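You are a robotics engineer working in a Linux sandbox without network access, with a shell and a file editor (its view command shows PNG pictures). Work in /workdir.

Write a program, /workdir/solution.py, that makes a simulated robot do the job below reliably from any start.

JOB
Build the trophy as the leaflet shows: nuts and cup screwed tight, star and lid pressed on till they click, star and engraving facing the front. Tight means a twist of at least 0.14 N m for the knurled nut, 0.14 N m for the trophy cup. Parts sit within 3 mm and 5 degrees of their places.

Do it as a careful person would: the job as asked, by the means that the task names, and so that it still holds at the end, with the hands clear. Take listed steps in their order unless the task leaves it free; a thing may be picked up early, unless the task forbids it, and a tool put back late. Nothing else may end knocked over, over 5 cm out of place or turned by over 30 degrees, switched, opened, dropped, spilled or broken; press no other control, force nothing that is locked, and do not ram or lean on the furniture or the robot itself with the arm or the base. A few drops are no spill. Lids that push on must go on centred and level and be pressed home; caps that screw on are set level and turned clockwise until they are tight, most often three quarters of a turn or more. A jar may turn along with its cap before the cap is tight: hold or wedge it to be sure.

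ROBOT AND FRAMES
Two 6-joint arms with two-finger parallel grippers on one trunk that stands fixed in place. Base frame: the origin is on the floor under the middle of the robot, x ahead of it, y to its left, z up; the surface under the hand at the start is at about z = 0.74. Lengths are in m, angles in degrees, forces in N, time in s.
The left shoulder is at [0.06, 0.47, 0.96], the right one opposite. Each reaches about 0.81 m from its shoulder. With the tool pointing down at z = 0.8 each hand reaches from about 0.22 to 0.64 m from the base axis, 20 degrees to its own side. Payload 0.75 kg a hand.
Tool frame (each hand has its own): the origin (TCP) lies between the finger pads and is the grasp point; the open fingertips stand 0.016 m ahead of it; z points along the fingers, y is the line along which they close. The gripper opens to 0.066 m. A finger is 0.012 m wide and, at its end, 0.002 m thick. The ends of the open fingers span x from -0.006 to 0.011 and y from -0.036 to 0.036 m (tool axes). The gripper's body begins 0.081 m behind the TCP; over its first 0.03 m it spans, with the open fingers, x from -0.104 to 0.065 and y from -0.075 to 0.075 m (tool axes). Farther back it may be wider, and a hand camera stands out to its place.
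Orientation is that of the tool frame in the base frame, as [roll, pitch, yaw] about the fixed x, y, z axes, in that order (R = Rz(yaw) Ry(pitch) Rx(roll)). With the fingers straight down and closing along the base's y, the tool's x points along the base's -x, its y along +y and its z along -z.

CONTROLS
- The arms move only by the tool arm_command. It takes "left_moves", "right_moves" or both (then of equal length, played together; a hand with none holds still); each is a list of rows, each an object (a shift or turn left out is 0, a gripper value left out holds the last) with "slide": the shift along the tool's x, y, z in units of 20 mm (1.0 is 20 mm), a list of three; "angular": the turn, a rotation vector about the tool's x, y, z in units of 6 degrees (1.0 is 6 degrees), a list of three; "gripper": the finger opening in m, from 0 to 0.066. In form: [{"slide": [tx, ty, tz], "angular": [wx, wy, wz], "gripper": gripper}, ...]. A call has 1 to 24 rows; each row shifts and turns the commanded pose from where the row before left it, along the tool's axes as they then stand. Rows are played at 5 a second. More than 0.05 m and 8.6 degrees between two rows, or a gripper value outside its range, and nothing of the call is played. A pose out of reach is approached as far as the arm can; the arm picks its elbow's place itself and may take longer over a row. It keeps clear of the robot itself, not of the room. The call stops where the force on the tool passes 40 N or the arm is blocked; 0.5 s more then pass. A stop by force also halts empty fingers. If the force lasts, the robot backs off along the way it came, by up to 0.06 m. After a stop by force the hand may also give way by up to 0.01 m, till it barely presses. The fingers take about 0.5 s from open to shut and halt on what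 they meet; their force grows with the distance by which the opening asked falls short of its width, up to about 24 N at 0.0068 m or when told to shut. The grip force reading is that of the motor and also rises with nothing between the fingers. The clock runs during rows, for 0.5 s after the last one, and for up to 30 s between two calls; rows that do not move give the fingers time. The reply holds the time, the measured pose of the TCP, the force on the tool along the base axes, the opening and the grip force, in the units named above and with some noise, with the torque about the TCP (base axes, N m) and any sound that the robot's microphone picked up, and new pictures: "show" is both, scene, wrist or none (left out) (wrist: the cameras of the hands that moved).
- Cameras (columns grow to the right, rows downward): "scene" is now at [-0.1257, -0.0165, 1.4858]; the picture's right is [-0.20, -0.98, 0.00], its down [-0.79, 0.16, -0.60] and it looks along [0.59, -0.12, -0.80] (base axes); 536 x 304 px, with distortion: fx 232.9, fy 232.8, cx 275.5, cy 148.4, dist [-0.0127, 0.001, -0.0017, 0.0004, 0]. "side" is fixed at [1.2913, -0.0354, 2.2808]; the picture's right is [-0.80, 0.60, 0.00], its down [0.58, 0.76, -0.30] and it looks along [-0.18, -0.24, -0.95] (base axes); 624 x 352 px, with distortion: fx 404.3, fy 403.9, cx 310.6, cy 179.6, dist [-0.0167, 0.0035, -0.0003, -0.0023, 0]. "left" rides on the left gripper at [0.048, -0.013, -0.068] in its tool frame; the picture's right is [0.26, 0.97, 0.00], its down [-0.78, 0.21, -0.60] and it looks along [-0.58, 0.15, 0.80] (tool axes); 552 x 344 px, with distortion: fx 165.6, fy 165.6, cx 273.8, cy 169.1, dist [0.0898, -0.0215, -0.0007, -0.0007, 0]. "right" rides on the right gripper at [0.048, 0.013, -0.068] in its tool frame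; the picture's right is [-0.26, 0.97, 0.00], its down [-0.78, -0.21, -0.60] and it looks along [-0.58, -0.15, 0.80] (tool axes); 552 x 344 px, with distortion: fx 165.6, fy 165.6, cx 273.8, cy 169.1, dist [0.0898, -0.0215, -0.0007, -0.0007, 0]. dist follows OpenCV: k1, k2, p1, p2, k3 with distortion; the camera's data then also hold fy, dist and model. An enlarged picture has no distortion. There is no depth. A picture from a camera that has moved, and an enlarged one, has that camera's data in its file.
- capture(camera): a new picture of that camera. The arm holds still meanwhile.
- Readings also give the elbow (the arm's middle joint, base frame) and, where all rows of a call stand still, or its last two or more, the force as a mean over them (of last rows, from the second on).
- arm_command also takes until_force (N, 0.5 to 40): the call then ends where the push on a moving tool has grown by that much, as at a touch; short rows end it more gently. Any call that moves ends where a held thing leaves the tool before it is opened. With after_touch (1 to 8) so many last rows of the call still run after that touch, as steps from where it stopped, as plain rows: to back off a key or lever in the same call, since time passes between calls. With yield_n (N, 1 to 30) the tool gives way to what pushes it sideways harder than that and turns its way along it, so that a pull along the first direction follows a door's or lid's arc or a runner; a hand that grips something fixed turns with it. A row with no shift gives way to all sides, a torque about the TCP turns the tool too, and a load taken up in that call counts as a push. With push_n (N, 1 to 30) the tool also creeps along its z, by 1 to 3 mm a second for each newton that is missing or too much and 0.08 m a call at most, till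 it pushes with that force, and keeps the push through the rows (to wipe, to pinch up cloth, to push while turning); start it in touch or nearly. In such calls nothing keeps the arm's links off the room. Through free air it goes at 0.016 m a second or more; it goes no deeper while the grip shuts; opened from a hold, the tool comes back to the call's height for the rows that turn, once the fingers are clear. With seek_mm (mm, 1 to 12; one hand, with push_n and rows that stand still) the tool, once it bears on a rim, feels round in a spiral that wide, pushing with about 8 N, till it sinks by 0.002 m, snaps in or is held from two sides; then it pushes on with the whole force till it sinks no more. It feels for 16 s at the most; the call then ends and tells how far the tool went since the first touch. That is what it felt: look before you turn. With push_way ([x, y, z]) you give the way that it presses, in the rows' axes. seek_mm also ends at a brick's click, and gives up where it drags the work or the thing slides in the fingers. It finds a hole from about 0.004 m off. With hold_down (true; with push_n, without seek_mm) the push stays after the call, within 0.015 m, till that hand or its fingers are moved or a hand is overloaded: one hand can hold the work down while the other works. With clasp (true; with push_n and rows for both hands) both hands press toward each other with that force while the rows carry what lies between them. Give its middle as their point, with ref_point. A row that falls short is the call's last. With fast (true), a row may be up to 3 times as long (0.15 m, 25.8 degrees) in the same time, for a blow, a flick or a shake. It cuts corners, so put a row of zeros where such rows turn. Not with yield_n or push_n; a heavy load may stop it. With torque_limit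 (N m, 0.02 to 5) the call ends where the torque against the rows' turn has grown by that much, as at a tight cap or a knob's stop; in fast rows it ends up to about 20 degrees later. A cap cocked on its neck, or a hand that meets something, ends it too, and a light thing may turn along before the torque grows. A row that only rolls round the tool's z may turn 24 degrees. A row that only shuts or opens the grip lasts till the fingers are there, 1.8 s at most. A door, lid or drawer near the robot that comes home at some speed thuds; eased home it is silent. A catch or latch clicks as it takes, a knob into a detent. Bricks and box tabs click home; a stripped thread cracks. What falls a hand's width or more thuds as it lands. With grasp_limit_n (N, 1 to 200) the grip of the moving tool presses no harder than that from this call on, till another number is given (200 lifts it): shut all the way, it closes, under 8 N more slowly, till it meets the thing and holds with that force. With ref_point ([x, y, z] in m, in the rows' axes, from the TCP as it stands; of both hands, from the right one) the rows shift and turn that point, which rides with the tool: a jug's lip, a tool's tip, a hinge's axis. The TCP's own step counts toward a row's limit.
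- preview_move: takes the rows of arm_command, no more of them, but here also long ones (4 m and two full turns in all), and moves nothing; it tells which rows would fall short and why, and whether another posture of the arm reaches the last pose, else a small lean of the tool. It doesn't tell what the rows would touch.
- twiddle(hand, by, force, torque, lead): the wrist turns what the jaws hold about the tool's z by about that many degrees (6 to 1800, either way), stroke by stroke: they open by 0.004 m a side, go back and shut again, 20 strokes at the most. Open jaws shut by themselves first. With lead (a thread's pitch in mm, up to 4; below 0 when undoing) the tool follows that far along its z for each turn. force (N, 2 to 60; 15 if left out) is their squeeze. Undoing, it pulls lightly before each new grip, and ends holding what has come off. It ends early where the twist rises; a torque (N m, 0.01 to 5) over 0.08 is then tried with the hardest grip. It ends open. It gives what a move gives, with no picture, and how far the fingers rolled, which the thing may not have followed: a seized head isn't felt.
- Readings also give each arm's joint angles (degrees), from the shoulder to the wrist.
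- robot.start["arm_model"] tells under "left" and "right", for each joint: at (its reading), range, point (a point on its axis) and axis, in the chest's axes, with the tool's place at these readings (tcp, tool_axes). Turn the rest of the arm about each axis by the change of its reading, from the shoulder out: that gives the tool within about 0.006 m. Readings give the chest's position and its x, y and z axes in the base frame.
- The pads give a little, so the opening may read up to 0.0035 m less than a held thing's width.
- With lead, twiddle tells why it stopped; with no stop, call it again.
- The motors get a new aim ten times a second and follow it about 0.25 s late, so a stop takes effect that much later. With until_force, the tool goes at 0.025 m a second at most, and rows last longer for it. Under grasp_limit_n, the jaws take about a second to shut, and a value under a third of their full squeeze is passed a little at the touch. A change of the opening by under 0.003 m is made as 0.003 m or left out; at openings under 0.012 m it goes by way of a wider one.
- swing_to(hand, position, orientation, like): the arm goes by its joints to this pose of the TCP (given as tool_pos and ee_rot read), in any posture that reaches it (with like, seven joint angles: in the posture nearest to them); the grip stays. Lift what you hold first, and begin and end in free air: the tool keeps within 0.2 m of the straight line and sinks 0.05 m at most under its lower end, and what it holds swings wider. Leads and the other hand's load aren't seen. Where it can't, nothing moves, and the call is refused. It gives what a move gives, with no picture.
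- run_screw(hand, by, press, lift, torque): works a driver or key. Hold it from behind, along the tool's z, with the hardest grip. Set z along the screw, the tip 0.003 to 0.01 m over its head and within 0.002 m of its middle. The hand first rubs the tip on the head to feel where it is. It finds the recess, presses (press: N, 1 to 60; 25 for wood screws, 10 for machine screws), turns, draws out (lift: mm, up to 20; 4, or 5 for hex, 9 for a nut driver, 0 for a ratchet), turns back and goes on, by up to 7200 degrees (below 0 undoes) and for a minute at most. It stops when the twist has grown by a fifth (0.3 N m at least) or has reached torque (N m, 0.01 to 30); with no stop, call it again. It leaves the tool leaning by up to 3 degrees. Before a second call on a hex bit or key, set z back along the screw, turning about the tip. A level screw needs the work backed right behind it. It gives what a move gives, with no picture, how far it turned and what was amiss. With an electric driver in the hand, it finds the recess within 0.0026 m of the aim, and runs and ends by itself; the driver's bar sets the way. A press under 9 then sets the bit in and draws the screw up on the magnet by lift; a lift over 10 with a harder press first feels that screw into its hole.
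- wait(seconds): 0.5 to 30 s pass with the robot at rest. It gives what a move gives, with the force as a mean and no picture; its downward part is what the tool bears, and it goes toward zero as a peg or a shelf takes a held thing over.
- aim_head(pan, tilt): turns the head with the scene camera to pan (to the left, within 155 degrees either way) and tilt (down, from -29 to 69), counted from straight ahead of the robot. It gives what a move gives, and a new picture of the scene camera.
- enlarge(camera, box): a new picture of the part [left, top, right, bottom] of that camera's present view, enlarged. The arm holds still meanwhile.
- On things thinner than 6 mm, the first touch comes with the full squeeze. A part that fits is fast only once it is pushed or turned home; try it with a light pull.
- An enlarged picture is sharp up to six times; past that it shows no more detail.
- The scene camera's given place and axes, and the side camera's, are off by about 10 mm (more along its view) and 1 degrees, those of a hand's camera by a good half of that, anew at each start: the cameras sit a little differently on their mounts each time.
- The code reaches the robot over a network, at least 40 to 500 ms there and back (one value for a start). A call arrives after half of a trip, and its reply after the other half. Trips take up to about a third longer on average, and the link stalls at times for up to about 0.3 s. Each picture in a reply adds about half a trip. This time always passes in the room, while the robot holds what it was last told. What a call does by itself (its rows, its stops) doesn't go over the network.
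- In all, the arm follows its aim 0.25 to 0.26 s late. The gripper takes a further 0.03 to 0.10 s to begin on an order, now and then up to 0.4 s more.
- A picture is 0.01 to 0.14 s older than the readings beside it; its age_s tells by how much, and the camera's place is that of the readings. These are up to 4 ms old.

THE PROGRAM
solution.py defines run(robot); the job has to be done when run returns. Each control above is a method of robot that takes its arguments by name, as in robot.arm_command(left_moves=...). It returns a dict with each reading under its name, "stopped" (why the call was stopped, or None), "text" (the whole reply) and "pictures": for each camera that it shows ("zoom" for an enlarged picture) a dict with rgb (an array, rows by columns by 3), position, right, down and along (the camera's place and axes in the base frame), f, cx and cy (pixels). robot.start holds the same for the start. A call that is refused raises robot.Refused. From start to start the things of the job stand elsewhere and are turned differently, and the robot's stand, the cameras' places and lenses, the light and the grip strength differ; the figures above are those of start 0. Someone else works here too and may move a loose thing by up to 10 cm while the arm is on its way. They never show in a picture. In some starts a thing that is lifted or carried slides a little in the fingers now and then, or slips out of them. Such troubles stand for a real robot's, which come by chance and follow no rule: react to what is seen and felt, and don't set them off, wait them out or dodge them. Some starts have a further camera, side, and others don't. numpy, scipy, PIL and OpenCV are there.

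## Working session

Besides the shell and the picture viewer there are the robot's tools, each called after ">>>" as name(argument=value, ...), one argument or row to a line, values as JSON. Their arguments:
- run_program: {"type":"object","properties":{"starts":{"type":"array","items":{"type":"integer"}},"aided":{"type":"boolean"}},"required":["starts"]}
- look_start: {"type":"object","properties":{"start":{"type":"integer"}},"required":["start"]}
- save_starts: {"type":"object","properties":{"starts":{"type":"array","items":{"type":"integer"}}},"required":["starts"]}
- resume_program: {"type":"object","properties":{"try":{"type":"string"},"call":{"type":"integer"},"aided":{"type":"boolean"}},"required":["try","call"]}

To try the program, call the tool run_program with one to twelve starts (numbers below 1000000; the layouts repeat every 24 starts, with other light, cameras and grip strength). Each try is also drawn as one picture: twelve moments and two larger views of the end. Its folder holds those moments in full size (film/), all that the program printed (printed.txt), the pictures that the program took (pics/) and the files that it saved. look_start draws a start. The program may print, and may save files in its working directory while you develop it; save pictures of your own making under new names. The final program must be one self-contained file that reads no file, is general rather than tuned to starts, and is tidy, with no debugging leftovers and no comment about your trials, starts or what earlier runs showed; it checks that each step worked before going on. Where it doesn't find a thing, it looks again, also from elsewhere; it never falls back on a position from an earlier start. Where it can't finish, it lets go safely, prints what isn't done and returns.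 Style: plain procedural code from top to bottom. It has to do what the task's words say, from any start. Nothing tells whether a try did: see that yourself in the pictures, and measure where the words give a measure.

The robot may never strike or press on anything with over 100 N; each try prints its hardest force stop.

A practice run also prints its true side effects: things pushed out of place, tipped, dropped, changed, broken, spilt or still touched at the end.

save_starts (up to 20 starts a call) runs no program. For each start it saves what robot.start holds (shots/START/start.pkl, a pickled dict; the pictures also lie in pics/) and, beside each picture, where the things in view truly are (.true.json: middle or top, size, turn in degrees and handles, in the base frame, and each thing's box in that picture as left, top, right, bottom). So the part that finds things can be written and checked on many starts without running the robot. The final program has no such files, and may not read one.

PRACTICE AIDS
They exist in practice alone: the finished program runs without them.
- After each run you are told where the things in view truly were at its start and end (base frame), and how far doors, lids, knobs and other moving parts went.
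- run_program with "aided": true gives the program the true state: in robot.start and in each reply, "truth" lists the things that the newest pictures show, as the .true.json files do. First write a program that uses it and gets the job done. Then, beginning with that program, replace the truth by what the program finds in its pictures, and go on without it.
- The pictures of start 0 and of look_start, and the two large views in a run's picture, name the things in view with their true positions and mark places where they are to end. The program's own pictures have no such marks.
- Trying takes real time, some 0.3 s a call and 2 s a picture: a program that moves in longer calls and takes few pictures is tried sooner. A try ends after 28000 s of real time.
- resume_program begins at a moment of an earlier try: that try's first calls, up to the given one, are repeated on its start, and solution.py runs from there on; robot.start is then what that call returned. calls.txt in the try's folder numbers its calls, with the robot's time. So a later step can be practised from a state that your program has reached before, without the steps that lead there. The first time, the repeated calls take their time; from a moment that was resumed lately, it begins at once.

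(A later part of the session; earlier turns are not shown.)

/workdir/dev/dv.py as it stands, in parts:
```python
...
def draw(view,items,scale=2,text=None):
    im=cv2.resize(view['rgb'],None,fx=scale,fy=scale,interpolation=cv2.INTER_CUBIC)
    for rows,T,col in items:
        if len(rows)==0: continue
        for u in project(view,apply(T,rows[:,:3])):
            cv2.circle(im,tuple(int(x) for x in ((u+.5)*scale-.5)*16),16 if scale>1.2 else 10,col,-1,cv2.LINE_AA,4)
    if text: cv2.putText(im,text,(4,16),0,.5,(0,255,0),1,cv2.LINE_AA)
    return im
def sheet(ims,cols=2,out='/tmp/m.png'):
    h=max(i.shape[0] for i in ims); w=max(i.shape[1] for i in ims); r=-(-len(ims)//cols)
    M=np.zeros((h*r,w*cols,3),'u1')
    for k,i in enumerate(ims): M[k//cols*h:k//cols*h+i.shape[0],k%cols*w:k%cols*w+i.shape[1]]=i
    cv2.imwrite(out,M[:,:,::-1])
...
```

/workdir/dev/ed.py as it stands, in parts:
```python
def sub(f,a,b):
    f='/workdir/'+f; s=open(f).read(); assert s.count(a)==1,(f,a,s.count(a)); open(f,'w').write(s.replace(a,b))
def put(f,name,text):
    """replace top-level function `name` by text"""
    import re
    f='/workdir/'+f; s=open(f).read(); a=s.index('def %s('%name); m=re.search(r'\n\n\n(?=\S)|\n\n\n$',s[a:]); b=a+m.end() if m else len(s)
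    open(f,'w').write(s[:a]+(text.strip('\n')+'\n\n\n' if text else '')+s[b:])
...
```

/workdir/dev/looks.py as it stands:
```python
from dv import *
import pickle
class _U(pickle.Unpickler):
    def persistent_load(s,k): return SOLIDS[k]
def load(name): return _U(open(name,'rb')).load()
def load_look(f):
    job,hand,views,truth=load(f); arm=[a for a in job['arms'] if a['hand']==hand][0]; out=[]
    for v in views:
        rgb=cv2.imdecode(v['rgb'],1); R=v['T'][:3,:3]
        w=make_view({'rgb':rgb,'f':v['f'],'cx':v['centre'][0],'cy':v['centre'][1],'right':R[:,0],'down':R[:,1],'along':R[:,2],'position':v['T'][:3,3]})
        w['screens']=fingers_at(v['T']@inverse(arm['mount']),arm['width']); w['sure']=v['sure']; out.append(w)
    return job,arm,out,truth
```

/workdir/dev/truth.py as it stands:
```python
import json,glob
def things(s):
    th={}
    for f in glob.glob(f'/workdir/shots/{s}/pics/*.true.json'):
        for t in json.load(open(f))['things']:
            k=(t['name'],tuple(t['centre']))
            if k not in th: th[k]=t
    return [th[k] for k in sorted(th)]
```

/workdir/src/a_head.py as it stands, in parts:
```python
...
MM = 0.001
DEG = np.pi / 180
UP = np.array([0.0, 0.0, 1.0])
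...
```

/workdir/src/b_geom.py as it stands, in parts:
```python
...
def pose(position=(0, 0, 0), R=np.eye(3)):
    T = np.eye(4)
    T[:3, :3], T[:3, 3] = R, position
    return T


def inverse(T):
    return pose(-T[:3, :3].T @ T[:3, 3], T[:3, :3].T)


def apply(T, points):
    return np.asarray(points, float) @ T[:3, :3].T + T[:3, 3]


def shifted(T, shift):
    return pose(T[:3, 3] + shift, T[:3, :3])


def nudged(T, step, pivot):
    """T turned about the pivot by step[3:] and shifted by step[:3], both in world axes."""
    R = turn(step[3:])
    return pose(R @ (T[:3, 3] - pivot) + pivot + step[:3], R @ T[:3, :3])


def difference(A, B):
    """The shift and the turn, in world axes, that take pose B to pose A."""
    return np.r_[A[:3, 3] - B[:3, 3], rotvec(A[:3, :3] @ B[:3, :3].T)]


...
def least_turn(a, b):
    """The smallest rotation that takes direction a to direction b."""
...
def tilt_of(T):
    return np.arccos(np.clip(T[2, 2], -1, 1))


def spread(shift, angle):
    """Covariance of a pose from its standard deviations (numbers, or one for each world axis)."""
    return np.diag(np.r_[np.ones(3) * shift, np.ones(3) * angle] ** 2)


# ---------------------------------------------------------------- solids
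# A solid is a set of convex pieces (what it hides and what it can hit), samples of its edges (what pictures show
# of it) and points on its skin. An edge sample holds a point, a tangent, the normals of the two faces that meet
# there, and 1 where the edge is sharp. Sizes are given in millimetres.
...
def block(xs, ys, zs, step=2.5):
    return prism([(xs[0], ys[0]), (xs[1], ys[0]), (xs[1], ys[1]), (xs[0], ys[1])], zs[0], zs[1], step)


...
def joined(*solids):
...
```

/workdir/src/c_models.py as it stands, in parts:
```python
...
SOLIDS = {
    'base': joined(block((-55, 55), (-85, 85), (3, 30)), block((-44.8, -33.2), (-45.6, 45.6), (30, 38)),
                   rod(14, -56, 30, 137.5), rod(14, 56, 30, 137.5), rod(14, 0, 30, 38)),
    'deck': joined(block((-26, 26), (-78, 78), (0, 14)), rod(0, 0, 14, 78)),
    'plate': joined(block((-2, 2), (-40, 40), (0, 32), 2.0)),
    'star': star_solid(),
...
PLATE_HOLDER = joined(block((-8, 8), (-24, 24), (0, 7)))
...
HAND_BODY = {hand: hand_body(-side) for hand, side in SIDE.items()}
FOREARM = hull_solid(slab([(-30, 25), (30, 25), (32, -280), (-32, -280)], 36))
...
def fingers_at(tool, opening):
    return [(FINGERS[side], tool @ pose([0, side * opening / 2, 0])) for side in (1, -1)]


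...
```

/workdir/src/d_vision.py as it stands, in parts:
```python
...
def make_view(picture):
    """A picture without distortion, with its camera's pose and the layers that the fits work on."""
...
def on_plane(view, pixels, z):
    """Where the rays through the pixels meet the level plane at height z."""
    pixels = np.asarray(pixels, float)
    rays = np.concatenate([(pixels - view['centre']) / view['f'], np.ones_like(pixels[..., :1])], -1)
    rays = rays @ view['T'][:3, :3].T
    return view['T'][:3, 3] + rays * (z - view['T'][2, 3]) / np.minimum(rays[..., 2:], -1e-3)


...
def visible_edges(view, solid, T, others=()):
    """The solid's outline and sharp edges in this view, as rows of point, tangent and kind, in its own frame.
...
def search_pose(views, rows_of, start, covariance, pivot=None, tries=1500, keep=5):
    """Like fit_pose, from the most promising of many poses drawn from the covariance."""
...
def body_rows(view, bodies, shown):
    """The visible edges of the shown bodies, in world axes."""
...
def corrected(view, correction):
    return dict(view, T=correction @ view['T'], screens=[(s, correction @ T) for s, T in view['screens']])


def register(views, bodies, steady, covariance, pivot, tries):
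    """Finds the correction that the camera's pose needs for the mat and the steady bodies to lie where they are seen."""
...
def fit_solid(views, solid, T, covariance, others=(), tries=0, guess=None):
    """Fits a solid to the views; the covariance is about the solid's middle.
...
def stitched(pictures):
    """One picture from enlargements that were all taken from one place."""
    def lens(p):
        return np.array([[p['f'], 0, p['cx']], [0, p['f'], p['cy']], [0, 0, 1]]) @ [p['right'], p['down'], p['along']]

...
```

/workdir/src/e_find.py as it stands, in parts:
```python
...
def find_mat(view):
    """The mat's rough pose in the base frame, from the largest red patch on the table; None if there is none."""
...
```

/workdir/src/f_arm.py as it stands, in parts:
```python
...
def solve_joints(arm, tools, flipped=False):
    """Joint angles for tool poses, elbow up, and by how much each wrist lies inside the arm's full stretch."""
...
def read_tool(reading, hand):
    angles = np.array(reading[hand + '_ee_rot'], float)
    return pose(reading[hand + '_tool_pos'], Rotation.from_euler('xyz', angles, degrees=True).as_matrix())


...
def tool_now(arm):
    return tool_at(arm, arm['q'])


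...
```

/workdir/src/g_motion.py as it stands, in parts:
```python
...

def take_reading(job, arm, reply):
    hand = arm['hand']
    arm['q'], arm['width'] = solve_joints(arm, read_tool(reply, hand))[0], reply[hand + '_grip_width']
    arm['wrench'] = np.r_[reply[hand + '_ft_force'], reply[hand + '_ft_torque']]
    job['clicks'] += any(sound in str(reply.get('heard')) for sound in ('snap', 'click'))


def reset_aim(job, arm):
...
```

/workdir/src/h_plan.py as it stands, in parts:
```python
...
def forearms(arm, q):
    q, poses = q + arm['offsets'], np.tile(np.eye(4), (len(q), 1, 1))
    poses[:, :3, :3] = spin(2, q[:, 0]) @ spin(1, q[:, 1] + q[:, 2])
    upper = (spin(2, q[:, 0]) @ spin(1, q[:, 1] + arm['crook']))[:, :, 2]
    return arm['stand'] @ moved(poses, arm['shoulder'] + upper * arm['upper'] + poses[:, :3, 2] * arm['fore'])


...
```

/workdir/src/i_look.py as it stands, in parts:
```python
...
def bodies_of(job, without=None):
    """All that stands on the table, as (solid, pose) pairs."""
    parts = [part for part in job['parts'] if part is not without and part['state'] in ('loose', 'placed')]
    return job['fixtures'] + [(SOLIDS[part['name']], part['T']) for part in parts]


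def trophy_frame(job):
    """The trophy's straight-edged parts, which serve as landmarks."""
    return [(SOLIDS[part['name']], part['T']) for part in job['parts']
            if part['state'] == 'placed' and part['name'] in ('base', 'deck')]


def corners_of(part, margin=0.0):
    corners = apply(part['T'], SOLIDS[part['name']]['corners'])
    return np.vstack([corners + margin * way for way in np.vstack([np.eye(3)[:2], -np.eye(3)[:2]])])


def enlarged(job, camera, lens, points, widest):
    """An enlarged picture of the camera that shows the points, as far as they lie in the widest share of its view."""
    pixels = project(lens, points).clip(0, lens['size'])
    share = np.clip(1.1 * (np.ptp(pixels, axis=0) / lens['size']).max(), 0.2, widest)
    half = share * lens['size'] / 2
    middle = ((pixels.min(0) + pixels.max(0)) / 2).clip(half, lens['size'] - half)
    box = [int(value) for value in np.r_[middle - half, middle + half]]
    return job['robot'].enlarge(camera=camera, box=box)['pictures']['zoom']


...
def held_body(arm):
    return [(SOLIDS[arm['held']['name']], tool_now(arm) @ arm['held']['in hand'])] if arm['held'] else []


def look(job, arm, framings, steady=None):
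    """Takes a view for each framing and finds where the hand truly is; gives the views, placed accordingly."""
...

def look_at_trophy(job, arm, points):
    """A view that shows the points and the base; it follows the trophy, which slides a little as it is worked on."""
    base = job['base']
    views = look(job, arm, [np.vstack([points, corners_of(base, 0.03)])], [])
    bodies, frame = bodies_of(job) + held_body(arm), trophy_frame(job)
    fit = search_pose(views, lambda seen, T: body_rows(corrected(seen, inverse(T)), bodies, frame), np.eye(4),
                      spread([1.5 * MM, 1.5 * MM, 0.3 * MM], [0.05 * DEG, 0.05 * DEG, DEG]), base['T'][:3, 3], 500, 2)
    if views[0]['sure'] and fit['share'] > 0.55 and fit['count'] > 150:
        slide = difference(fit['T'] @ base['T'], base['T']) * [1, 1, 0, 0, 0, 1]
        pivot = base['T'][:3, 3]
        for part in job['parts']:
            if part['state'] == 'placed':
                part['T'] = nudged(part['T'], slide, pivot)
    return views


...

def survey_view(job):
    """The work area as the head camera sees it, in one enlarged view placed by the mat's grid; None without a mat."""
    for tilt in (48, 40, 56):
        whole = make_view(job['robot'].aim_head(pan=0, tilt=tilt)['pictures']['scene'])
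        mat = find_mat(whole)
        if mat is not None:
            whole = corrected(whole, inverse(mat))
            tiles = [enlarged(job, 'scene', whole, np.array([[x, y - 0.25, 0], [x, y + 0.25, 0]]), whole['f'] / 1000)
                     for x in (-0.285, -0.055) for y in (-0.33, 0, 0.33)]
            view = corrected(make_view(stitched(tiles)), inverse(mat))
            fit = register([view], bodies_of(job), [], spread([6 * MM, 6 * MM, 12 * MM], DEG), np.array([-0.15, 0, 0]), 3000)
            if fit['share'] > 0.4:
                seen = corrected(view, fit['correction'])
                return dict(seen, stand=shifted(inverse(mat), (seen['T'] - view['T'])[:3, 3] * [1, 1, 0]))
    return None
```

```bash
cd /workdir; ls runs/022_start9/look_00[4-7]* runs/021_start2/look_* ; cat > dev/s2.py <<'E'
import sys; sys.path.insert(0,'dev')
from looks import *
def yaw(T): return (np.degrees(np.arctan2(T[1,0],T[0,0]))+90)%180-90
ims=[]
for f in sys.argv[1:]:
    job,arm,views,truth=load_look(f)
    part=[p for p in job['parts'] if p['name']=='star'][0]
    tool=views[-1]['T']@inverse(arm['mount'])
    T=tool@part['in hand'] if part['state']=='held' else part['T']
    tr=[t for t in truth if 'star' in t['name']][0]
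    S=SOLIDS['star']; others=bodies_of(job,part)
    eye=apply(inverse(T),views[-1]['T'][:3,3])*1000
    print(f,part['state'],'true',tr['yaw'],tr['tilt'],'prior %.1f'%yaw(T),'eye',eye.round())
    for d in (-8,0,8):
        T0=nudged(T,np.r_[0,0,0,0,0,d*DEG],T[:3,3])
        fit=fit_solid(views[-1:],S,T0,spread(1.5*MM,[1.5*DEG,1.5*DEG,10*DEG]),others,800)
        print('   from',d,'yaw %.1f sd %.2f share %.2f tilt %.1f'%(yaw(fit['T']),np.sqrt(fit['covariance'][5,5])/DEG,fit['share'],tilt_of(fit['T'])/DEG),(fit['T'][:3,3]*1000).round(1))
    ims.append(draw(views[-1],[(visible_edges(views[-1],S,fit['T'],others),fit['T'],(0,255,0))],1.2))
sheet(ims,2)
E
python3 dev/s2.py runs/022_start9/look_0053.pkl runs/022_start9/look_0069.pkl runs/021_start2/look_0052.pkl runs/021_start2/look_0083.pkl runs/021_start2/look_0087.pkl runs/022_start9/look_0044.pkl 2>&1 | tail -30
```

```text
runs/021_start2/look_0044.pkl
runs/021_start2/look_0052.pkl
runs/021_start2/look_0083.pkl
runs/021_start2/look_0087.pkl
runs/022_start9/look_0040.pkl
runs/022_start9/look_0044.pkl
runs/022_start9/look_0053.pkl
runs/022_start9/look_0069.pkl
runs/022_start9/look_0071.pkl
runs/022_start9/look_0078.pkl
runs/022_start9/look_0053.pkl held true 88.0 0 prior 0.0 eye [-92. -17.   2.]
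   from -8 yaw -4.4 sd 0.49 share 0.91 tilt 1.0 [-130.9    1.2   49.5]
   from 0 yaw -2.2 sd 0.61 share 0.89 tilt 1.0 [-130.4    1.2   49.6]
   from 8 yaw -2.0 sd 0.61 share 0.89 tilt 1.0 [-130.4    1.2   49.6]
runs/022_start9/look_0069.pkl placed true 86.0 0 prior 0.0 eye [-117.  -15.   37.]
   from -8 yaw -1.5 sd 0.79 share 0.90 tilt 1.3 [-130.8    0.4   30.3]
   from 0 yaw -1.6 sd 0.78 share 0.90 tilt 1.2 [-130.8    0.4   30.3]
   from 8 yaw 2.2 sd 0.74 share 0.85 tilt 0.5 [-130.2    0.4   29.8]
runs/021_start2/look_0052.pkl held true 94.0 2 prior 0.4 eye [97. -8.  6.]
   from -8 yaw 6.5 sd 0.85 share 0.86 tilt 2.0 [-128.1   -1.5   52.8]
   from 0 yaw 3.7 sd 0.83 share 0.86 tilt 2.1 [-128.5   -1.3   52.9]
   from 8 yaw 8.6 sd 0.60 share 0.85 tilt 2.2 [-128.9   -1.8   52.9]
runs/021_start2/look_0083.pkl held true 92.0 0 prior -1.7 eye [98. -8.  7.]
   from -8 yaw 1.0 sd 0.62 share 0.76 tilt 1.2 [-131.5    0.2   29.8]
   from 0 yaw 3.0 sd 0.56 share 0.81 tilt 0.8 [-130.3   -0.1   30.6]
   from 8 yaw 2.8 sd 0.57 share 0.81 tilt 1.6 [-132.    -0.3   30.2]
runs/021_start2/look_0087.pkl placed true 92.0 0 prior -0.0 eye [122. -16.  45.]
   from -8 yaw -2.9 sd 0.98 share 0.87 tilt 0.3 [-130.2   -0.    29.9]
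   from 0 yaw 5.3 sd 0.80 share 0.87 tilt 0.5 [-130.5   -0.    30.1]
   from 8 yaw 5.6 sd 0.80 share 0.87 tilt 0.5 [-130.5    0.    30.1]
runs/022_start9/look_0044.pkl loose true -93.0 112 prior -6.7 eye [-137.  -18.   -0.]
   from -8 yaw -8.7 sd 0.33 share 0.88 tilt 112.9 [-262.6   32.    15.9]
   from 0 yaw -8.0 sd 0.34 share 0.88 tilt 113.4 [-261.8   31.    14.3]
   from 8 yaw -7.7 sd 0.34 share 0.89 tilt 113.3 [-261.7   31.    14.2]
```

```bash
cd /workdir; grep -E "TRUE|twist|stroke|az" runs/023_start9/printed.txt | cut -c1-170 | head -50; grep -E "TRUE|az" runs/025_start9/printed.txt | cut -c1-150 | head -20; cat dev/ed.py
```

```text
 233   440   760 TRUE [([0.574, -0.021, 0.891], -116.0, 0)]
 235   446   789 TRUE [([0.574, -0.021, 0.891], -168.0, 0)]
 240   451   807 TRUE [([0.574, -0.021, 0.891], -168.0, 0)]
 240   451   809 right az80 ln44 q[31,55,42,41,57,-63] 80.0 3.5469711536202544
 249   472   867 TRUE [([0.574, -0.021, 0.891], 111.0, 0)]
 255   487   939 TRUE [([0.574, -0.021, 0.89], 34.0, 0)]
 261   502  1016 TRUE [([0.574, -0.021, 0.89], -38.0, 0)]
 267   516  1087 TRUE [([0.574, -0.021, 0.89], -110.0, 0)]
 273   530  1161 TRUE [([0.574, -0.021, 0.89], 179.0, 0)]
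 279   545  1235 TRUE [([0.574, -0.022, 0.889], 107.0, 0)]
 286   563  1325 TRUE [([0.574, -0.022, 0.889], 35.0, 0)]
 292   578  1393 TRUE [([0.574, -0.022, 0.889], -38.0, 0)]
 298   594  1465 TRUE [([0.574, -0.022, 0.889], -110.0, 0)]
 304   610  1543 TRUE [([0.574, -0.022, 0.889], 178.0, 0)]
 234   445    40 TRUE [([0.574, -0.021, 0.891], -167.0, 0)] [([0.56, 0.035, 0.821], -90.0, 0)]
 234   445    43 right az80 ln44 q[31,55,42,41,57,-63] 80.0 3.5369819488133607
 236   453    50 TRUE [([0.574, -0.021, 0.891], -167.0, 0)] [([0.56, 0.035, 0.821], -90.0, 0)]
 242   466    79 TRUE [([0.574, -0.021, 0.891], 112.0, 0)] [([0.56, 0.035, 0.821], -90.0, 0)]
 245   473   106 TRUE [([0.574, -0.021, 0.89], 45.0, 0)] [([0.56, 0.035, 0.821], -90.0, 0)]
 248   480   134 TRUE [([0.574, -0.021, 0.89], -28.0, 0)] [([0.56, 0.035, 0.821], -90.0, 0)]
 251   488   177 TRUE [([0.574, -0.021, 0.89], -102.0, 0)] [([0.56, 0.035, 0.821], -90.0, 0)]
 254   496   208 TRUE [([0.574, -0.021, 0.89], -180.0, 0)] [([0.56, 0.035, 0.821], -90.0, 0)]
 257   503   236 TRUE [([0.574, -0.021, 0.89], 113.0, 0)] [([0.56, 0.035, 0.821], -90.0, 0)]
 259   510   262 TRUE [([0.574, -0.021, 0.889], 45.0, 0)] [([0.56, 0.035, 0.821], -90.0, 0)]
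 261   516   300 TRUE [([0.574, -0.021, 0.889], -28.0, 0)] [([0.56, 0.035, 0.821], -90.0, 0)]
 263   522   323 TRUE [([0.574, -0.021, 0.889], -97.0, 0)] [([0.56, 0.035, 0.821], -90.0, 0)]
 270   544   414 TRUE [([0.574, -0.022, 0.888], 41.0, 0)] [([0.56, 0.034, 0.821], -91.0, 0)]
 277   566   506 TRUE [([0.574, -0.022, 0.888], -174.0, 0)] [([0.56, 0.034, 0.821], -91.0, 0)]
 284   587   584 TRUE [([0.574, -0.022, 0.887], -35.0, 0)] [([0.561, 0.034, 0.821], -91.0, 0)]
 291   609   678 TRUE [([0.574, -0.023, 0.887], 114.0, 0)] [([0.561, 0.034, 0.821], -91.0, 0)]
def sub(f,a,b):
    f='/workdir/'+f; s=open(f).read(); assert s.count(a)==1,(f,a,s.count(a)); open(f,'w').write(s.replace(a,b))
def put(f,name,text):
    """replace top-level function `name` by text"""
    import re
    f='/workdir/'+f; s=open(f).read(); a=s.index('def %s('%name); m=re.search(r'\n\n\n(?=\S)|\n\n\n$',s[a:]); b=a+m.end() if m else len(s)
    open(f,'w').write(s[:a]+(text.strip('\n')+'\n\n\n' if text else '')+s[b:])
def add(f,text):
    f='/workdir/'+f; s=open(f).read().rstrip('\n'); open(f,'w').write(s+'\n\n\n'+text.strip('\n')+'\n\n\n')
```

```bash
cd /workdir; cp -r src /workdir/src_bak_1
python3 - <<'E'
import sys,json,glob; sys.path.insert(0,'dev')
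from truth import things
import numpy as np
for s in range(20):
    th=things(s); b=[t for t in th if 'plate' in t['name']][0]['centre']; o=np.array([b[0]+.11,b[1]-.3,.752])
    out=[]
    for t in th:
        if t['tilt']>3: out.append('%s(%d,%d,%d) y%d t%d'%((t['name'].split()[-2][:2]+t['name'].split()[-1][:3],)+tuple(((np.array(t['centre'])-o)*1000).round())+(t['yaw'],t['tilt'])))
    print(s,len(th),o[:2].round(3),' '.join(out))
print(set(t['name'] for s in range(20) for t in things(s)))
E
```

```text
0 15 [ 0.705 -0.065] storn(-284,62,-3) y-7 t100 tacol(-334,-176,4) y-91 t90 cofoo(-276,-57,2) y104 t21
1 16 [ 0.655 -0.115] storn(-136,149,9) y-18 t100 trcup(-9,-232,24) y-109 t78
2 15 [ 0.655 -0.015] storn(-303,246,-3) y-128 t100 trcup(-30,-223,24) y-163 t78
3 15 [0.655 0.085] shcol(-127,-453,0) y-2 t90 storn(-162,421,4) y27 t90
4 16 [ 0.655 -0.065] storn(-39,123,9) y-95 t100 trcup(-1,-206,24) y115 t78
5 16 [0.655 0.035] storn(-90,201,9) y-147 t100
6 16 [ 0.655 -0.015] flcol(-271,-336,1) y-95 t31 storn(-112,230,9) y-139 t100 cofoo(-271,-65,4) y-37 t27
7 15 [0.655 0.085] storn(-74,145,9) y-64 t100 trcup(-2,-213,24) y-173 t78
8 16 [0.655 0.035] storn(-206,376,9) y-91 t100 trcup(4,-213,24) y48 t78
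9 15 [0.705 0.035] storn(-290,32,3) y-93 t112
10 16 [ 0.655 -0.015] storn(-225,372,9) y-66 t100 tacol(-319,-265,4) y90 t90
11 16 [ 0.655 -0.015] storn(-17,134,9) y171 t100 trcup(1,-214,24) y-123 t78
12 16 [0.655 0.085] storn(-116,163,9) y14 t100 tacol(-326,162,4) y-99 t90 trcup(10,-232,24) y-29 t78
13 16 [0.655 0.085] storn(-134,390,9) y-166 t100 trcup(-9,-212,24) y112 t78
14 16 [0.655 0.085] storn(-141,361,9) y85 t100
15 16 [0.655 0.085] flcol(-268,-29,2) y159 t39 storn(-235,353,9) y101 t100 cofoo(-269,163,5) y2 t30
16 16 [ 0.655 -0.065] flcol(-270,-166,2) y170 t33 storn(-191,196,9) y-168 t100 cofoo(-269,308,4) y91 t31
17 16 [0.655 0.085] storn(-271,299,4) y-51 t114 trcup(-2,-195,24) y-19 t78 cofoo(-269,-224,5) y-135 t30
18 16 [ 0.655 -0.015] storn(-297,288,2) y-87 t109 tacol(-327,-178,4) y-89 t90 trcup(-11,-192,24) y-46 t78
19 15 [ 0.655 -0.015] storn(-51,45,9) y-161 t100 trcup(-5,-189,24) y178 t78 cofoo(-271,166,4) y103 t27
{'trophy lid', 'knurled nut', 'tall column', 'trophy base', 'red job board', 'star ornament', 'trophy cup', 'engraved plate', 'small riser', 'short column', 'wide column foot', 'flat collar', 'upper deck'}
```

```bash
cd /workdir/dev; cat > /tmp/e1.py <<'E'
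from ed import *
# ---- motion
put('src/g_motion.py','take_reading','''
def take_reading(job, arm, reply):
    hand = arm['hand']
    arm['q'], arm['width'] = solve_joints(arm, read_tool(reply, hand))[0], reply[hand + '_grip_width']
    arm['wrench'] = np.r_[reply[hand + '_ft_force'], reply[hand + '_ft_torque']]
    listen(job, reply)
''')
sub('src/g_motion.py','def take_reading(','''def listen(job, reply):
    job['clicks'] += any(sound in str(reply.get('heard')) for sound in ('snap', 'click'))
    return reply


def take_reading(''')
# ---- looking
sub('src/i_look.py',"return job['robot'].enlarge(camera=camera, box=box)['pictures']['zoom']","return listen(job, job['robot'].enlarge(camera=camera, box=box))['pictures']['zoom']")
put('src/i_look.py','look_at_trophy','''
def slide_trophy(job, T):
    """Notes that the base, with all that is on it, has slid over the mat to pose T."""
    slide, pivot = difference(T, job['base']['T']) * [1, 1, 0, 0, 0, 1], job['base']['T'][:3, 3]
    for part in job['parts']:
        if part['state'] == 'placed':
            part['T'] = nudged(part['T'], slide, pivot)


def look_at_trophy(job, arm, points):
    """A view that shows the points and the base; it follows the trophy, which slides a little as it is worked on."""
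    base = job['base']
    views = look(job, arm, [np.vstack([points, corners_of(base, 0.03)])], [])
    bodies, frame = bodies_of(job) + held_body(arm), trophy_frame(job)
    fit = search_pose(views, lambda seen, T: body_rows(corrected(seen, inverse(T)), bodies, frame), np.eye(4),
                      on_the_level(1.5 * MM, DEG), base['T'][:3, 3], 500, 2)
    if views[0]['sure'] and fit['share'] > 0.55 and fit['count'] > 150:
        slide_trophy(job, fit['T'] @ base['T'])
    return views


def head_view(job, points):
    """An enlarged view from the head, with the arms in it."""
    view = corrected(make_view(enlarged(job, 'scene', job['head'], points, 0.6)), job['head']['correction'])
    for arm in job['arms']:
        view['screens'] += fingers_at(tool_now(arm), arm['width']) + held_body(arm)
        view['screens'] += [(HAND_BODY[arm['hand']], tool_now(arm)), (FOREARM, forearms(arm, arm['q'][None])[0])]
    return view


def base_from_head(job):
    """The base's pose as the head sees it, near its last place or farther off; None if it isn't seen."""
    base = job['base']
    for reach, tries in ((2 * MM, 400), (12 * MM, 2500), (45 * MM, 6000)):
        view = head_view(job, corners_of(base, 0.02 + 2.5 * reach))
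        fit = fit_solid([view], SOLIDS['base'], base['T'], on_the_level(reach, reach / 0.2), bodies_of(job, base), tries)
        if fit['share'] > 0.6 and fit['count'] > 60:
            return fit['T']
    return None


def follow_trophy(job, least):
    """Checks with the head that the trophy hasn't slid by more than so much, and else notes where it is now."""
    T, corners = base_from_head(job), SOLIDS['base']['corners']
    if T is not None and np.abs(apply(T, corners) - apply(job['base']['T'], corners)).max() > least:
        slide_trophy(job, T)
''')
put('src/i_look.py','survey_view','''
def survey_picture(job, lens):
    tiles = [enlarged(job, 'scene', lens, np.array([[x, y - 0.25, 0], [x, y + 0.25, 0]]), lens['f'] / 1000)
             for x in (-0.285, -0.055) for y in (-0.33, 0, 0.33)]
    return make_view(stitched(tiles))


def survey_view(job):
    """The work area as the head sees it, in one enlarged view placed by the mat's grid; None without a mat."""
    if 'head' in job:
        return corrected(survey_picture(job, job['head']), job['head']['correction'])
    for tilt in (48, 40, 56):
        whole = make_view(job['robot'].aim_head(pan=0, tilt=tilt)['pictures']['scene'])
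        mat = find_mat(whole)
        if mat is not None:
            whole = corrected(whole, inverse(mat))
            view = corrected(survey_picture(job, whole), inverse(mat))
            fit = register([view], [], [], spread([6 * MM, 6 * MM, 12 * MM], DEG), np.array([-0.15, 0, 0]), 3000)
            if fit['share'] > 0.4:
                seen = corrected(view, fit['correction'])
                job['head'] = {'T': fit['correction'] @ whole['T'], 'correction': fit['correction'] @ inverse(mat),
                               'f': whole['f'], 'centre': whole['centre'], 'size': whole['size']}
                for arm in job['arms']:
                    arm['stand'] = shifted(inverse(mat), (seen['T'] - view['T'])[:3, 3] * [1, 1, 0])
                return seen
    return None
''')
sub('src/b_geom.py','''

# ---------------------------------------------------------------- solids''','''

def on_the_level(shift, angle):
    """Covariance of a pose that can only slide and turn on a level surface."""
    return spread([shift, shift, 0.2 * MM], [0.03 * DEG, 0.03 * DEG, angle])


# ---------------------------------------------------------------- solids''')
sub('src/b_geom.py','''def spread(shift, angle):''','''def upright(T):
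    return pose(T[:3, 3], least_turn(T[:3, 2], UP) @ T[:3, :3])


def spread(shift, angle):''')
E
python3 /tmp/e1.py; cd ..; python3 - <<'E'
import sys; sys.path.insert(0,'dev')
from looks import *
ims=[]
for f in ('022_start9/look_%s'%x for x in sorted(os.path.basename(f)[5:] for f in glob.glob('runs/022_start9/look_*'))):
    job,arm,views,truth=load_look('runs/'+f)
    print(f,arm['hand'],arm['held'] and arm['held']['name'],(tool_now(arm)[:3,3]*1000).round(),end=' | ')
E
```

```text
022_start9/look_0018.pkl left None [-261.  149.  207.] | 022_start9/look_0019.pkl left None [-261.  148.  207.] | 022_start9/look_0022.pkl left None [-233.  169.  167.] | 022_start9/look_0025.pkl left None [-314.  101.  157.] | 022_start9/look_0033.pkl right None [-263. -147.  208.] | 022_start9/look_0034.pkl right None [-264. -146.  208.] | 022_start9/look_0037.pkl right None [-234. -167.  168.] | 022_start9/look_0040.pkl right None [-313.  -99.  158.] | 022_start9/look_0044.pkl left None [-298.   35.   58.] | 022_start9/look_0053.pkl left star [-139.    1.   65.] | 022_start9/look_0069.pkl left None [-164.    2.   80.] | 022_start9/look_0071.pkl left None [-273.  -64.   58.] | 022_start9/look_0078.pkl left foot [-131.   61.  170.] | 022_start9/look_0091.pkl left None [-142.   69.   93.] | 022_start9/look_0096.pkl right None [-169. -183.   60.] | 022_start9/look_0103.pkl right foot [-133.  -58.  171.] | 022_start9/look_0118.pkl right None [-142.  -73.   94.] | 022_start9/look_0122.pkl left None [-265.  221.   91.] | 022_start9/look_0129.pkl left tall column [-130.   56.  201.] | 022_start9/look_0141.pkl left None [-142.   62.  134.] | 022_start9/look_0143.pkl left None [-63. 149. 106.] | 022_start9/look_0152.pkl left tall column [-135.  -54.  214.] | 022_start9/look_0162.pkl left None [-150.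  -45.  147.] | 022_start9/look_0165.pkl left None [-117.  295.   79.] | 022_start9/look_0167.pkl left None [-110.  296.   78.] | 022_start9/look_0176.pkl left plate [-183.  -15.   87.] | 022_start9/look_0192.pkl left None [-185.   -4.  106.] | 022_start9/look_0194.pkl left None [-33. 302.  96.] | 022_start9/look_0204.pkl left deck [-134.    3.  196.] | 022_start9/look_0214.pkl left None [-147.   10.  206.] | 022_start9/look_0218.pkl right None [-210. -269.   61.] | 022_start9/look_0225.pkl right nut [-135.  -59.  171.] | Traceback (most recent call last):
  File "/tmp/e1.py", line 1, in <module>
    from ed import *
ModuleNotFoundError: No module named 'ed'
```

```bash
cd /workdir/dev; PYTHONPATH=/workdir/dev python3 /tmp/e1.py; cd ..; python3 - <<'E'
import sys; sys.path.insert(0,'dev')
from looks import *
ims=[]
for f in ('0194','0165'):
    job,arm,views,truth=load_look('runs/022_start9/look_%s.pkl'%f); ims.append(draw(views[0],[],1.0))
job,arm,views,truth=load_look('runs/026_start9/look_0417.pkl'); ims.append(draw(views[0],[],1.0))
job,arm,views,truth=load_look('runs/026_start9/look_0429.pkl'); ims.append(draw(views[0],[],1.0))
sheet(ims,2); print(views[0]['size'])
E
```

```text
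[552 347]
```

View /tmp/m.png

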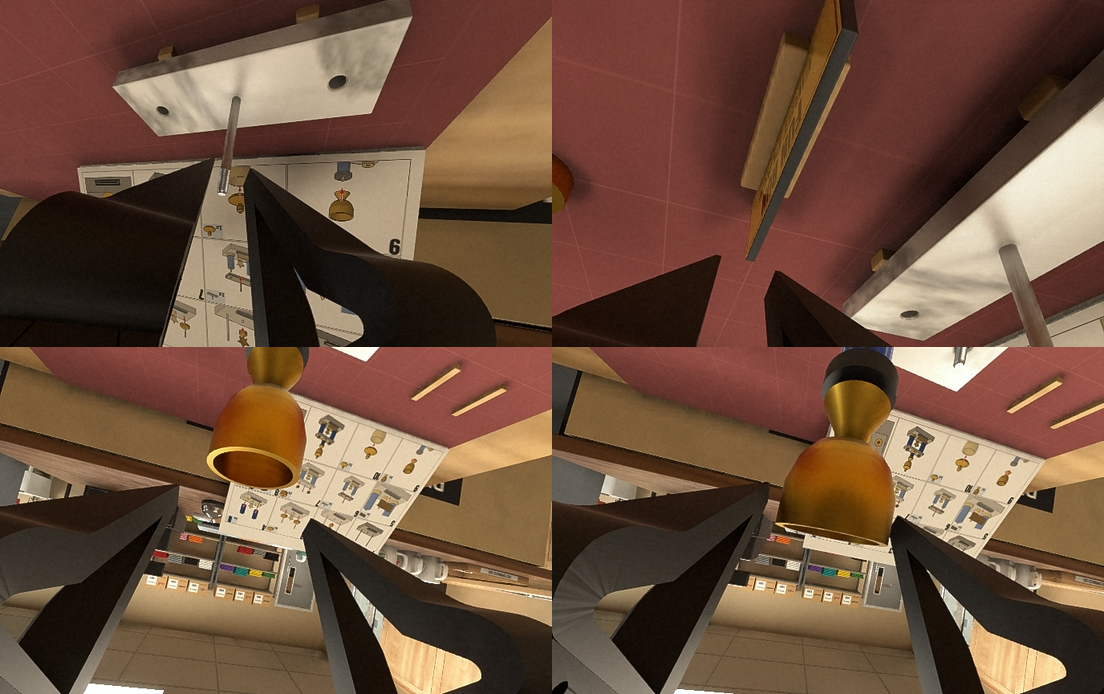

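```bash
cd /workdir; python3 - <<'E'
import sys; sys.path.insert(0,'dev')
from looks import *
job,arm,views,truth=load_look('runs/022_start9/look_0194.pkl'); deck=[p for p in job['parts'] if p['name']=='deck'][0]['T']
print(deck.round(3))
v=views[0]
for px in ((165,49),(307,8)): print((apply(inverse(deck),on_plane(v,px,.008))*1000).round())
job,arm,views,truth=load_look('runs/026_start9/look_0417.pkl'); v=views[0]
for px in ((414,398),(459,370),(454,414),(505,386)): print((apply(inverse(deck),on_plane(v,np.array(px)-[0,347],.008))*1000).round())
bars=joined(block((-33,33),(-48,-40),(-8,0)),block((-33,33),(40,48),(-8,0)))
ims=[draw(v,[(visible_edges(v,bars,deck),deck,(0,255,0))],3)[:400,1000:]]
job,arm,views,truth=load_look('runs/022_start9/look_0194.pkl'); v=views[0]
ims.append(draw(v,[(visible_edges(v,bars,deck,[(SOLIDS['deck'],deck)]),deck,(0,255,0))],2)[:400,200:856])
job,arm,views,truth=load_look('runs/022_start9/look_0167.pkl'); v=views[0]; pl=[p for p in job['parts'] if p['name']=='plate'][0]['T']
ims.append(draw(v,[(visible_edges(v,PLATE_HOLDER,pl,[(SOLIDS['plate'],pl)]),pl,(0,255,0))],1.2)[:400])
sheet(ims,2)
E
```

```text
[[-1.    0.01 -0.   -0.01]
 [-0.01 -1.   -0.    0.29]
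 [-0.   -0.    1.    0.01]
 [ 0.    0.    0.    1.  ]]
[31. 36.  0.]
[ 31. -40.  -0.]
[-26.  41.   0.]
[27. 37.  0.]
[-27. -38.  -0.]
[ 30. -36.  -0.]
```

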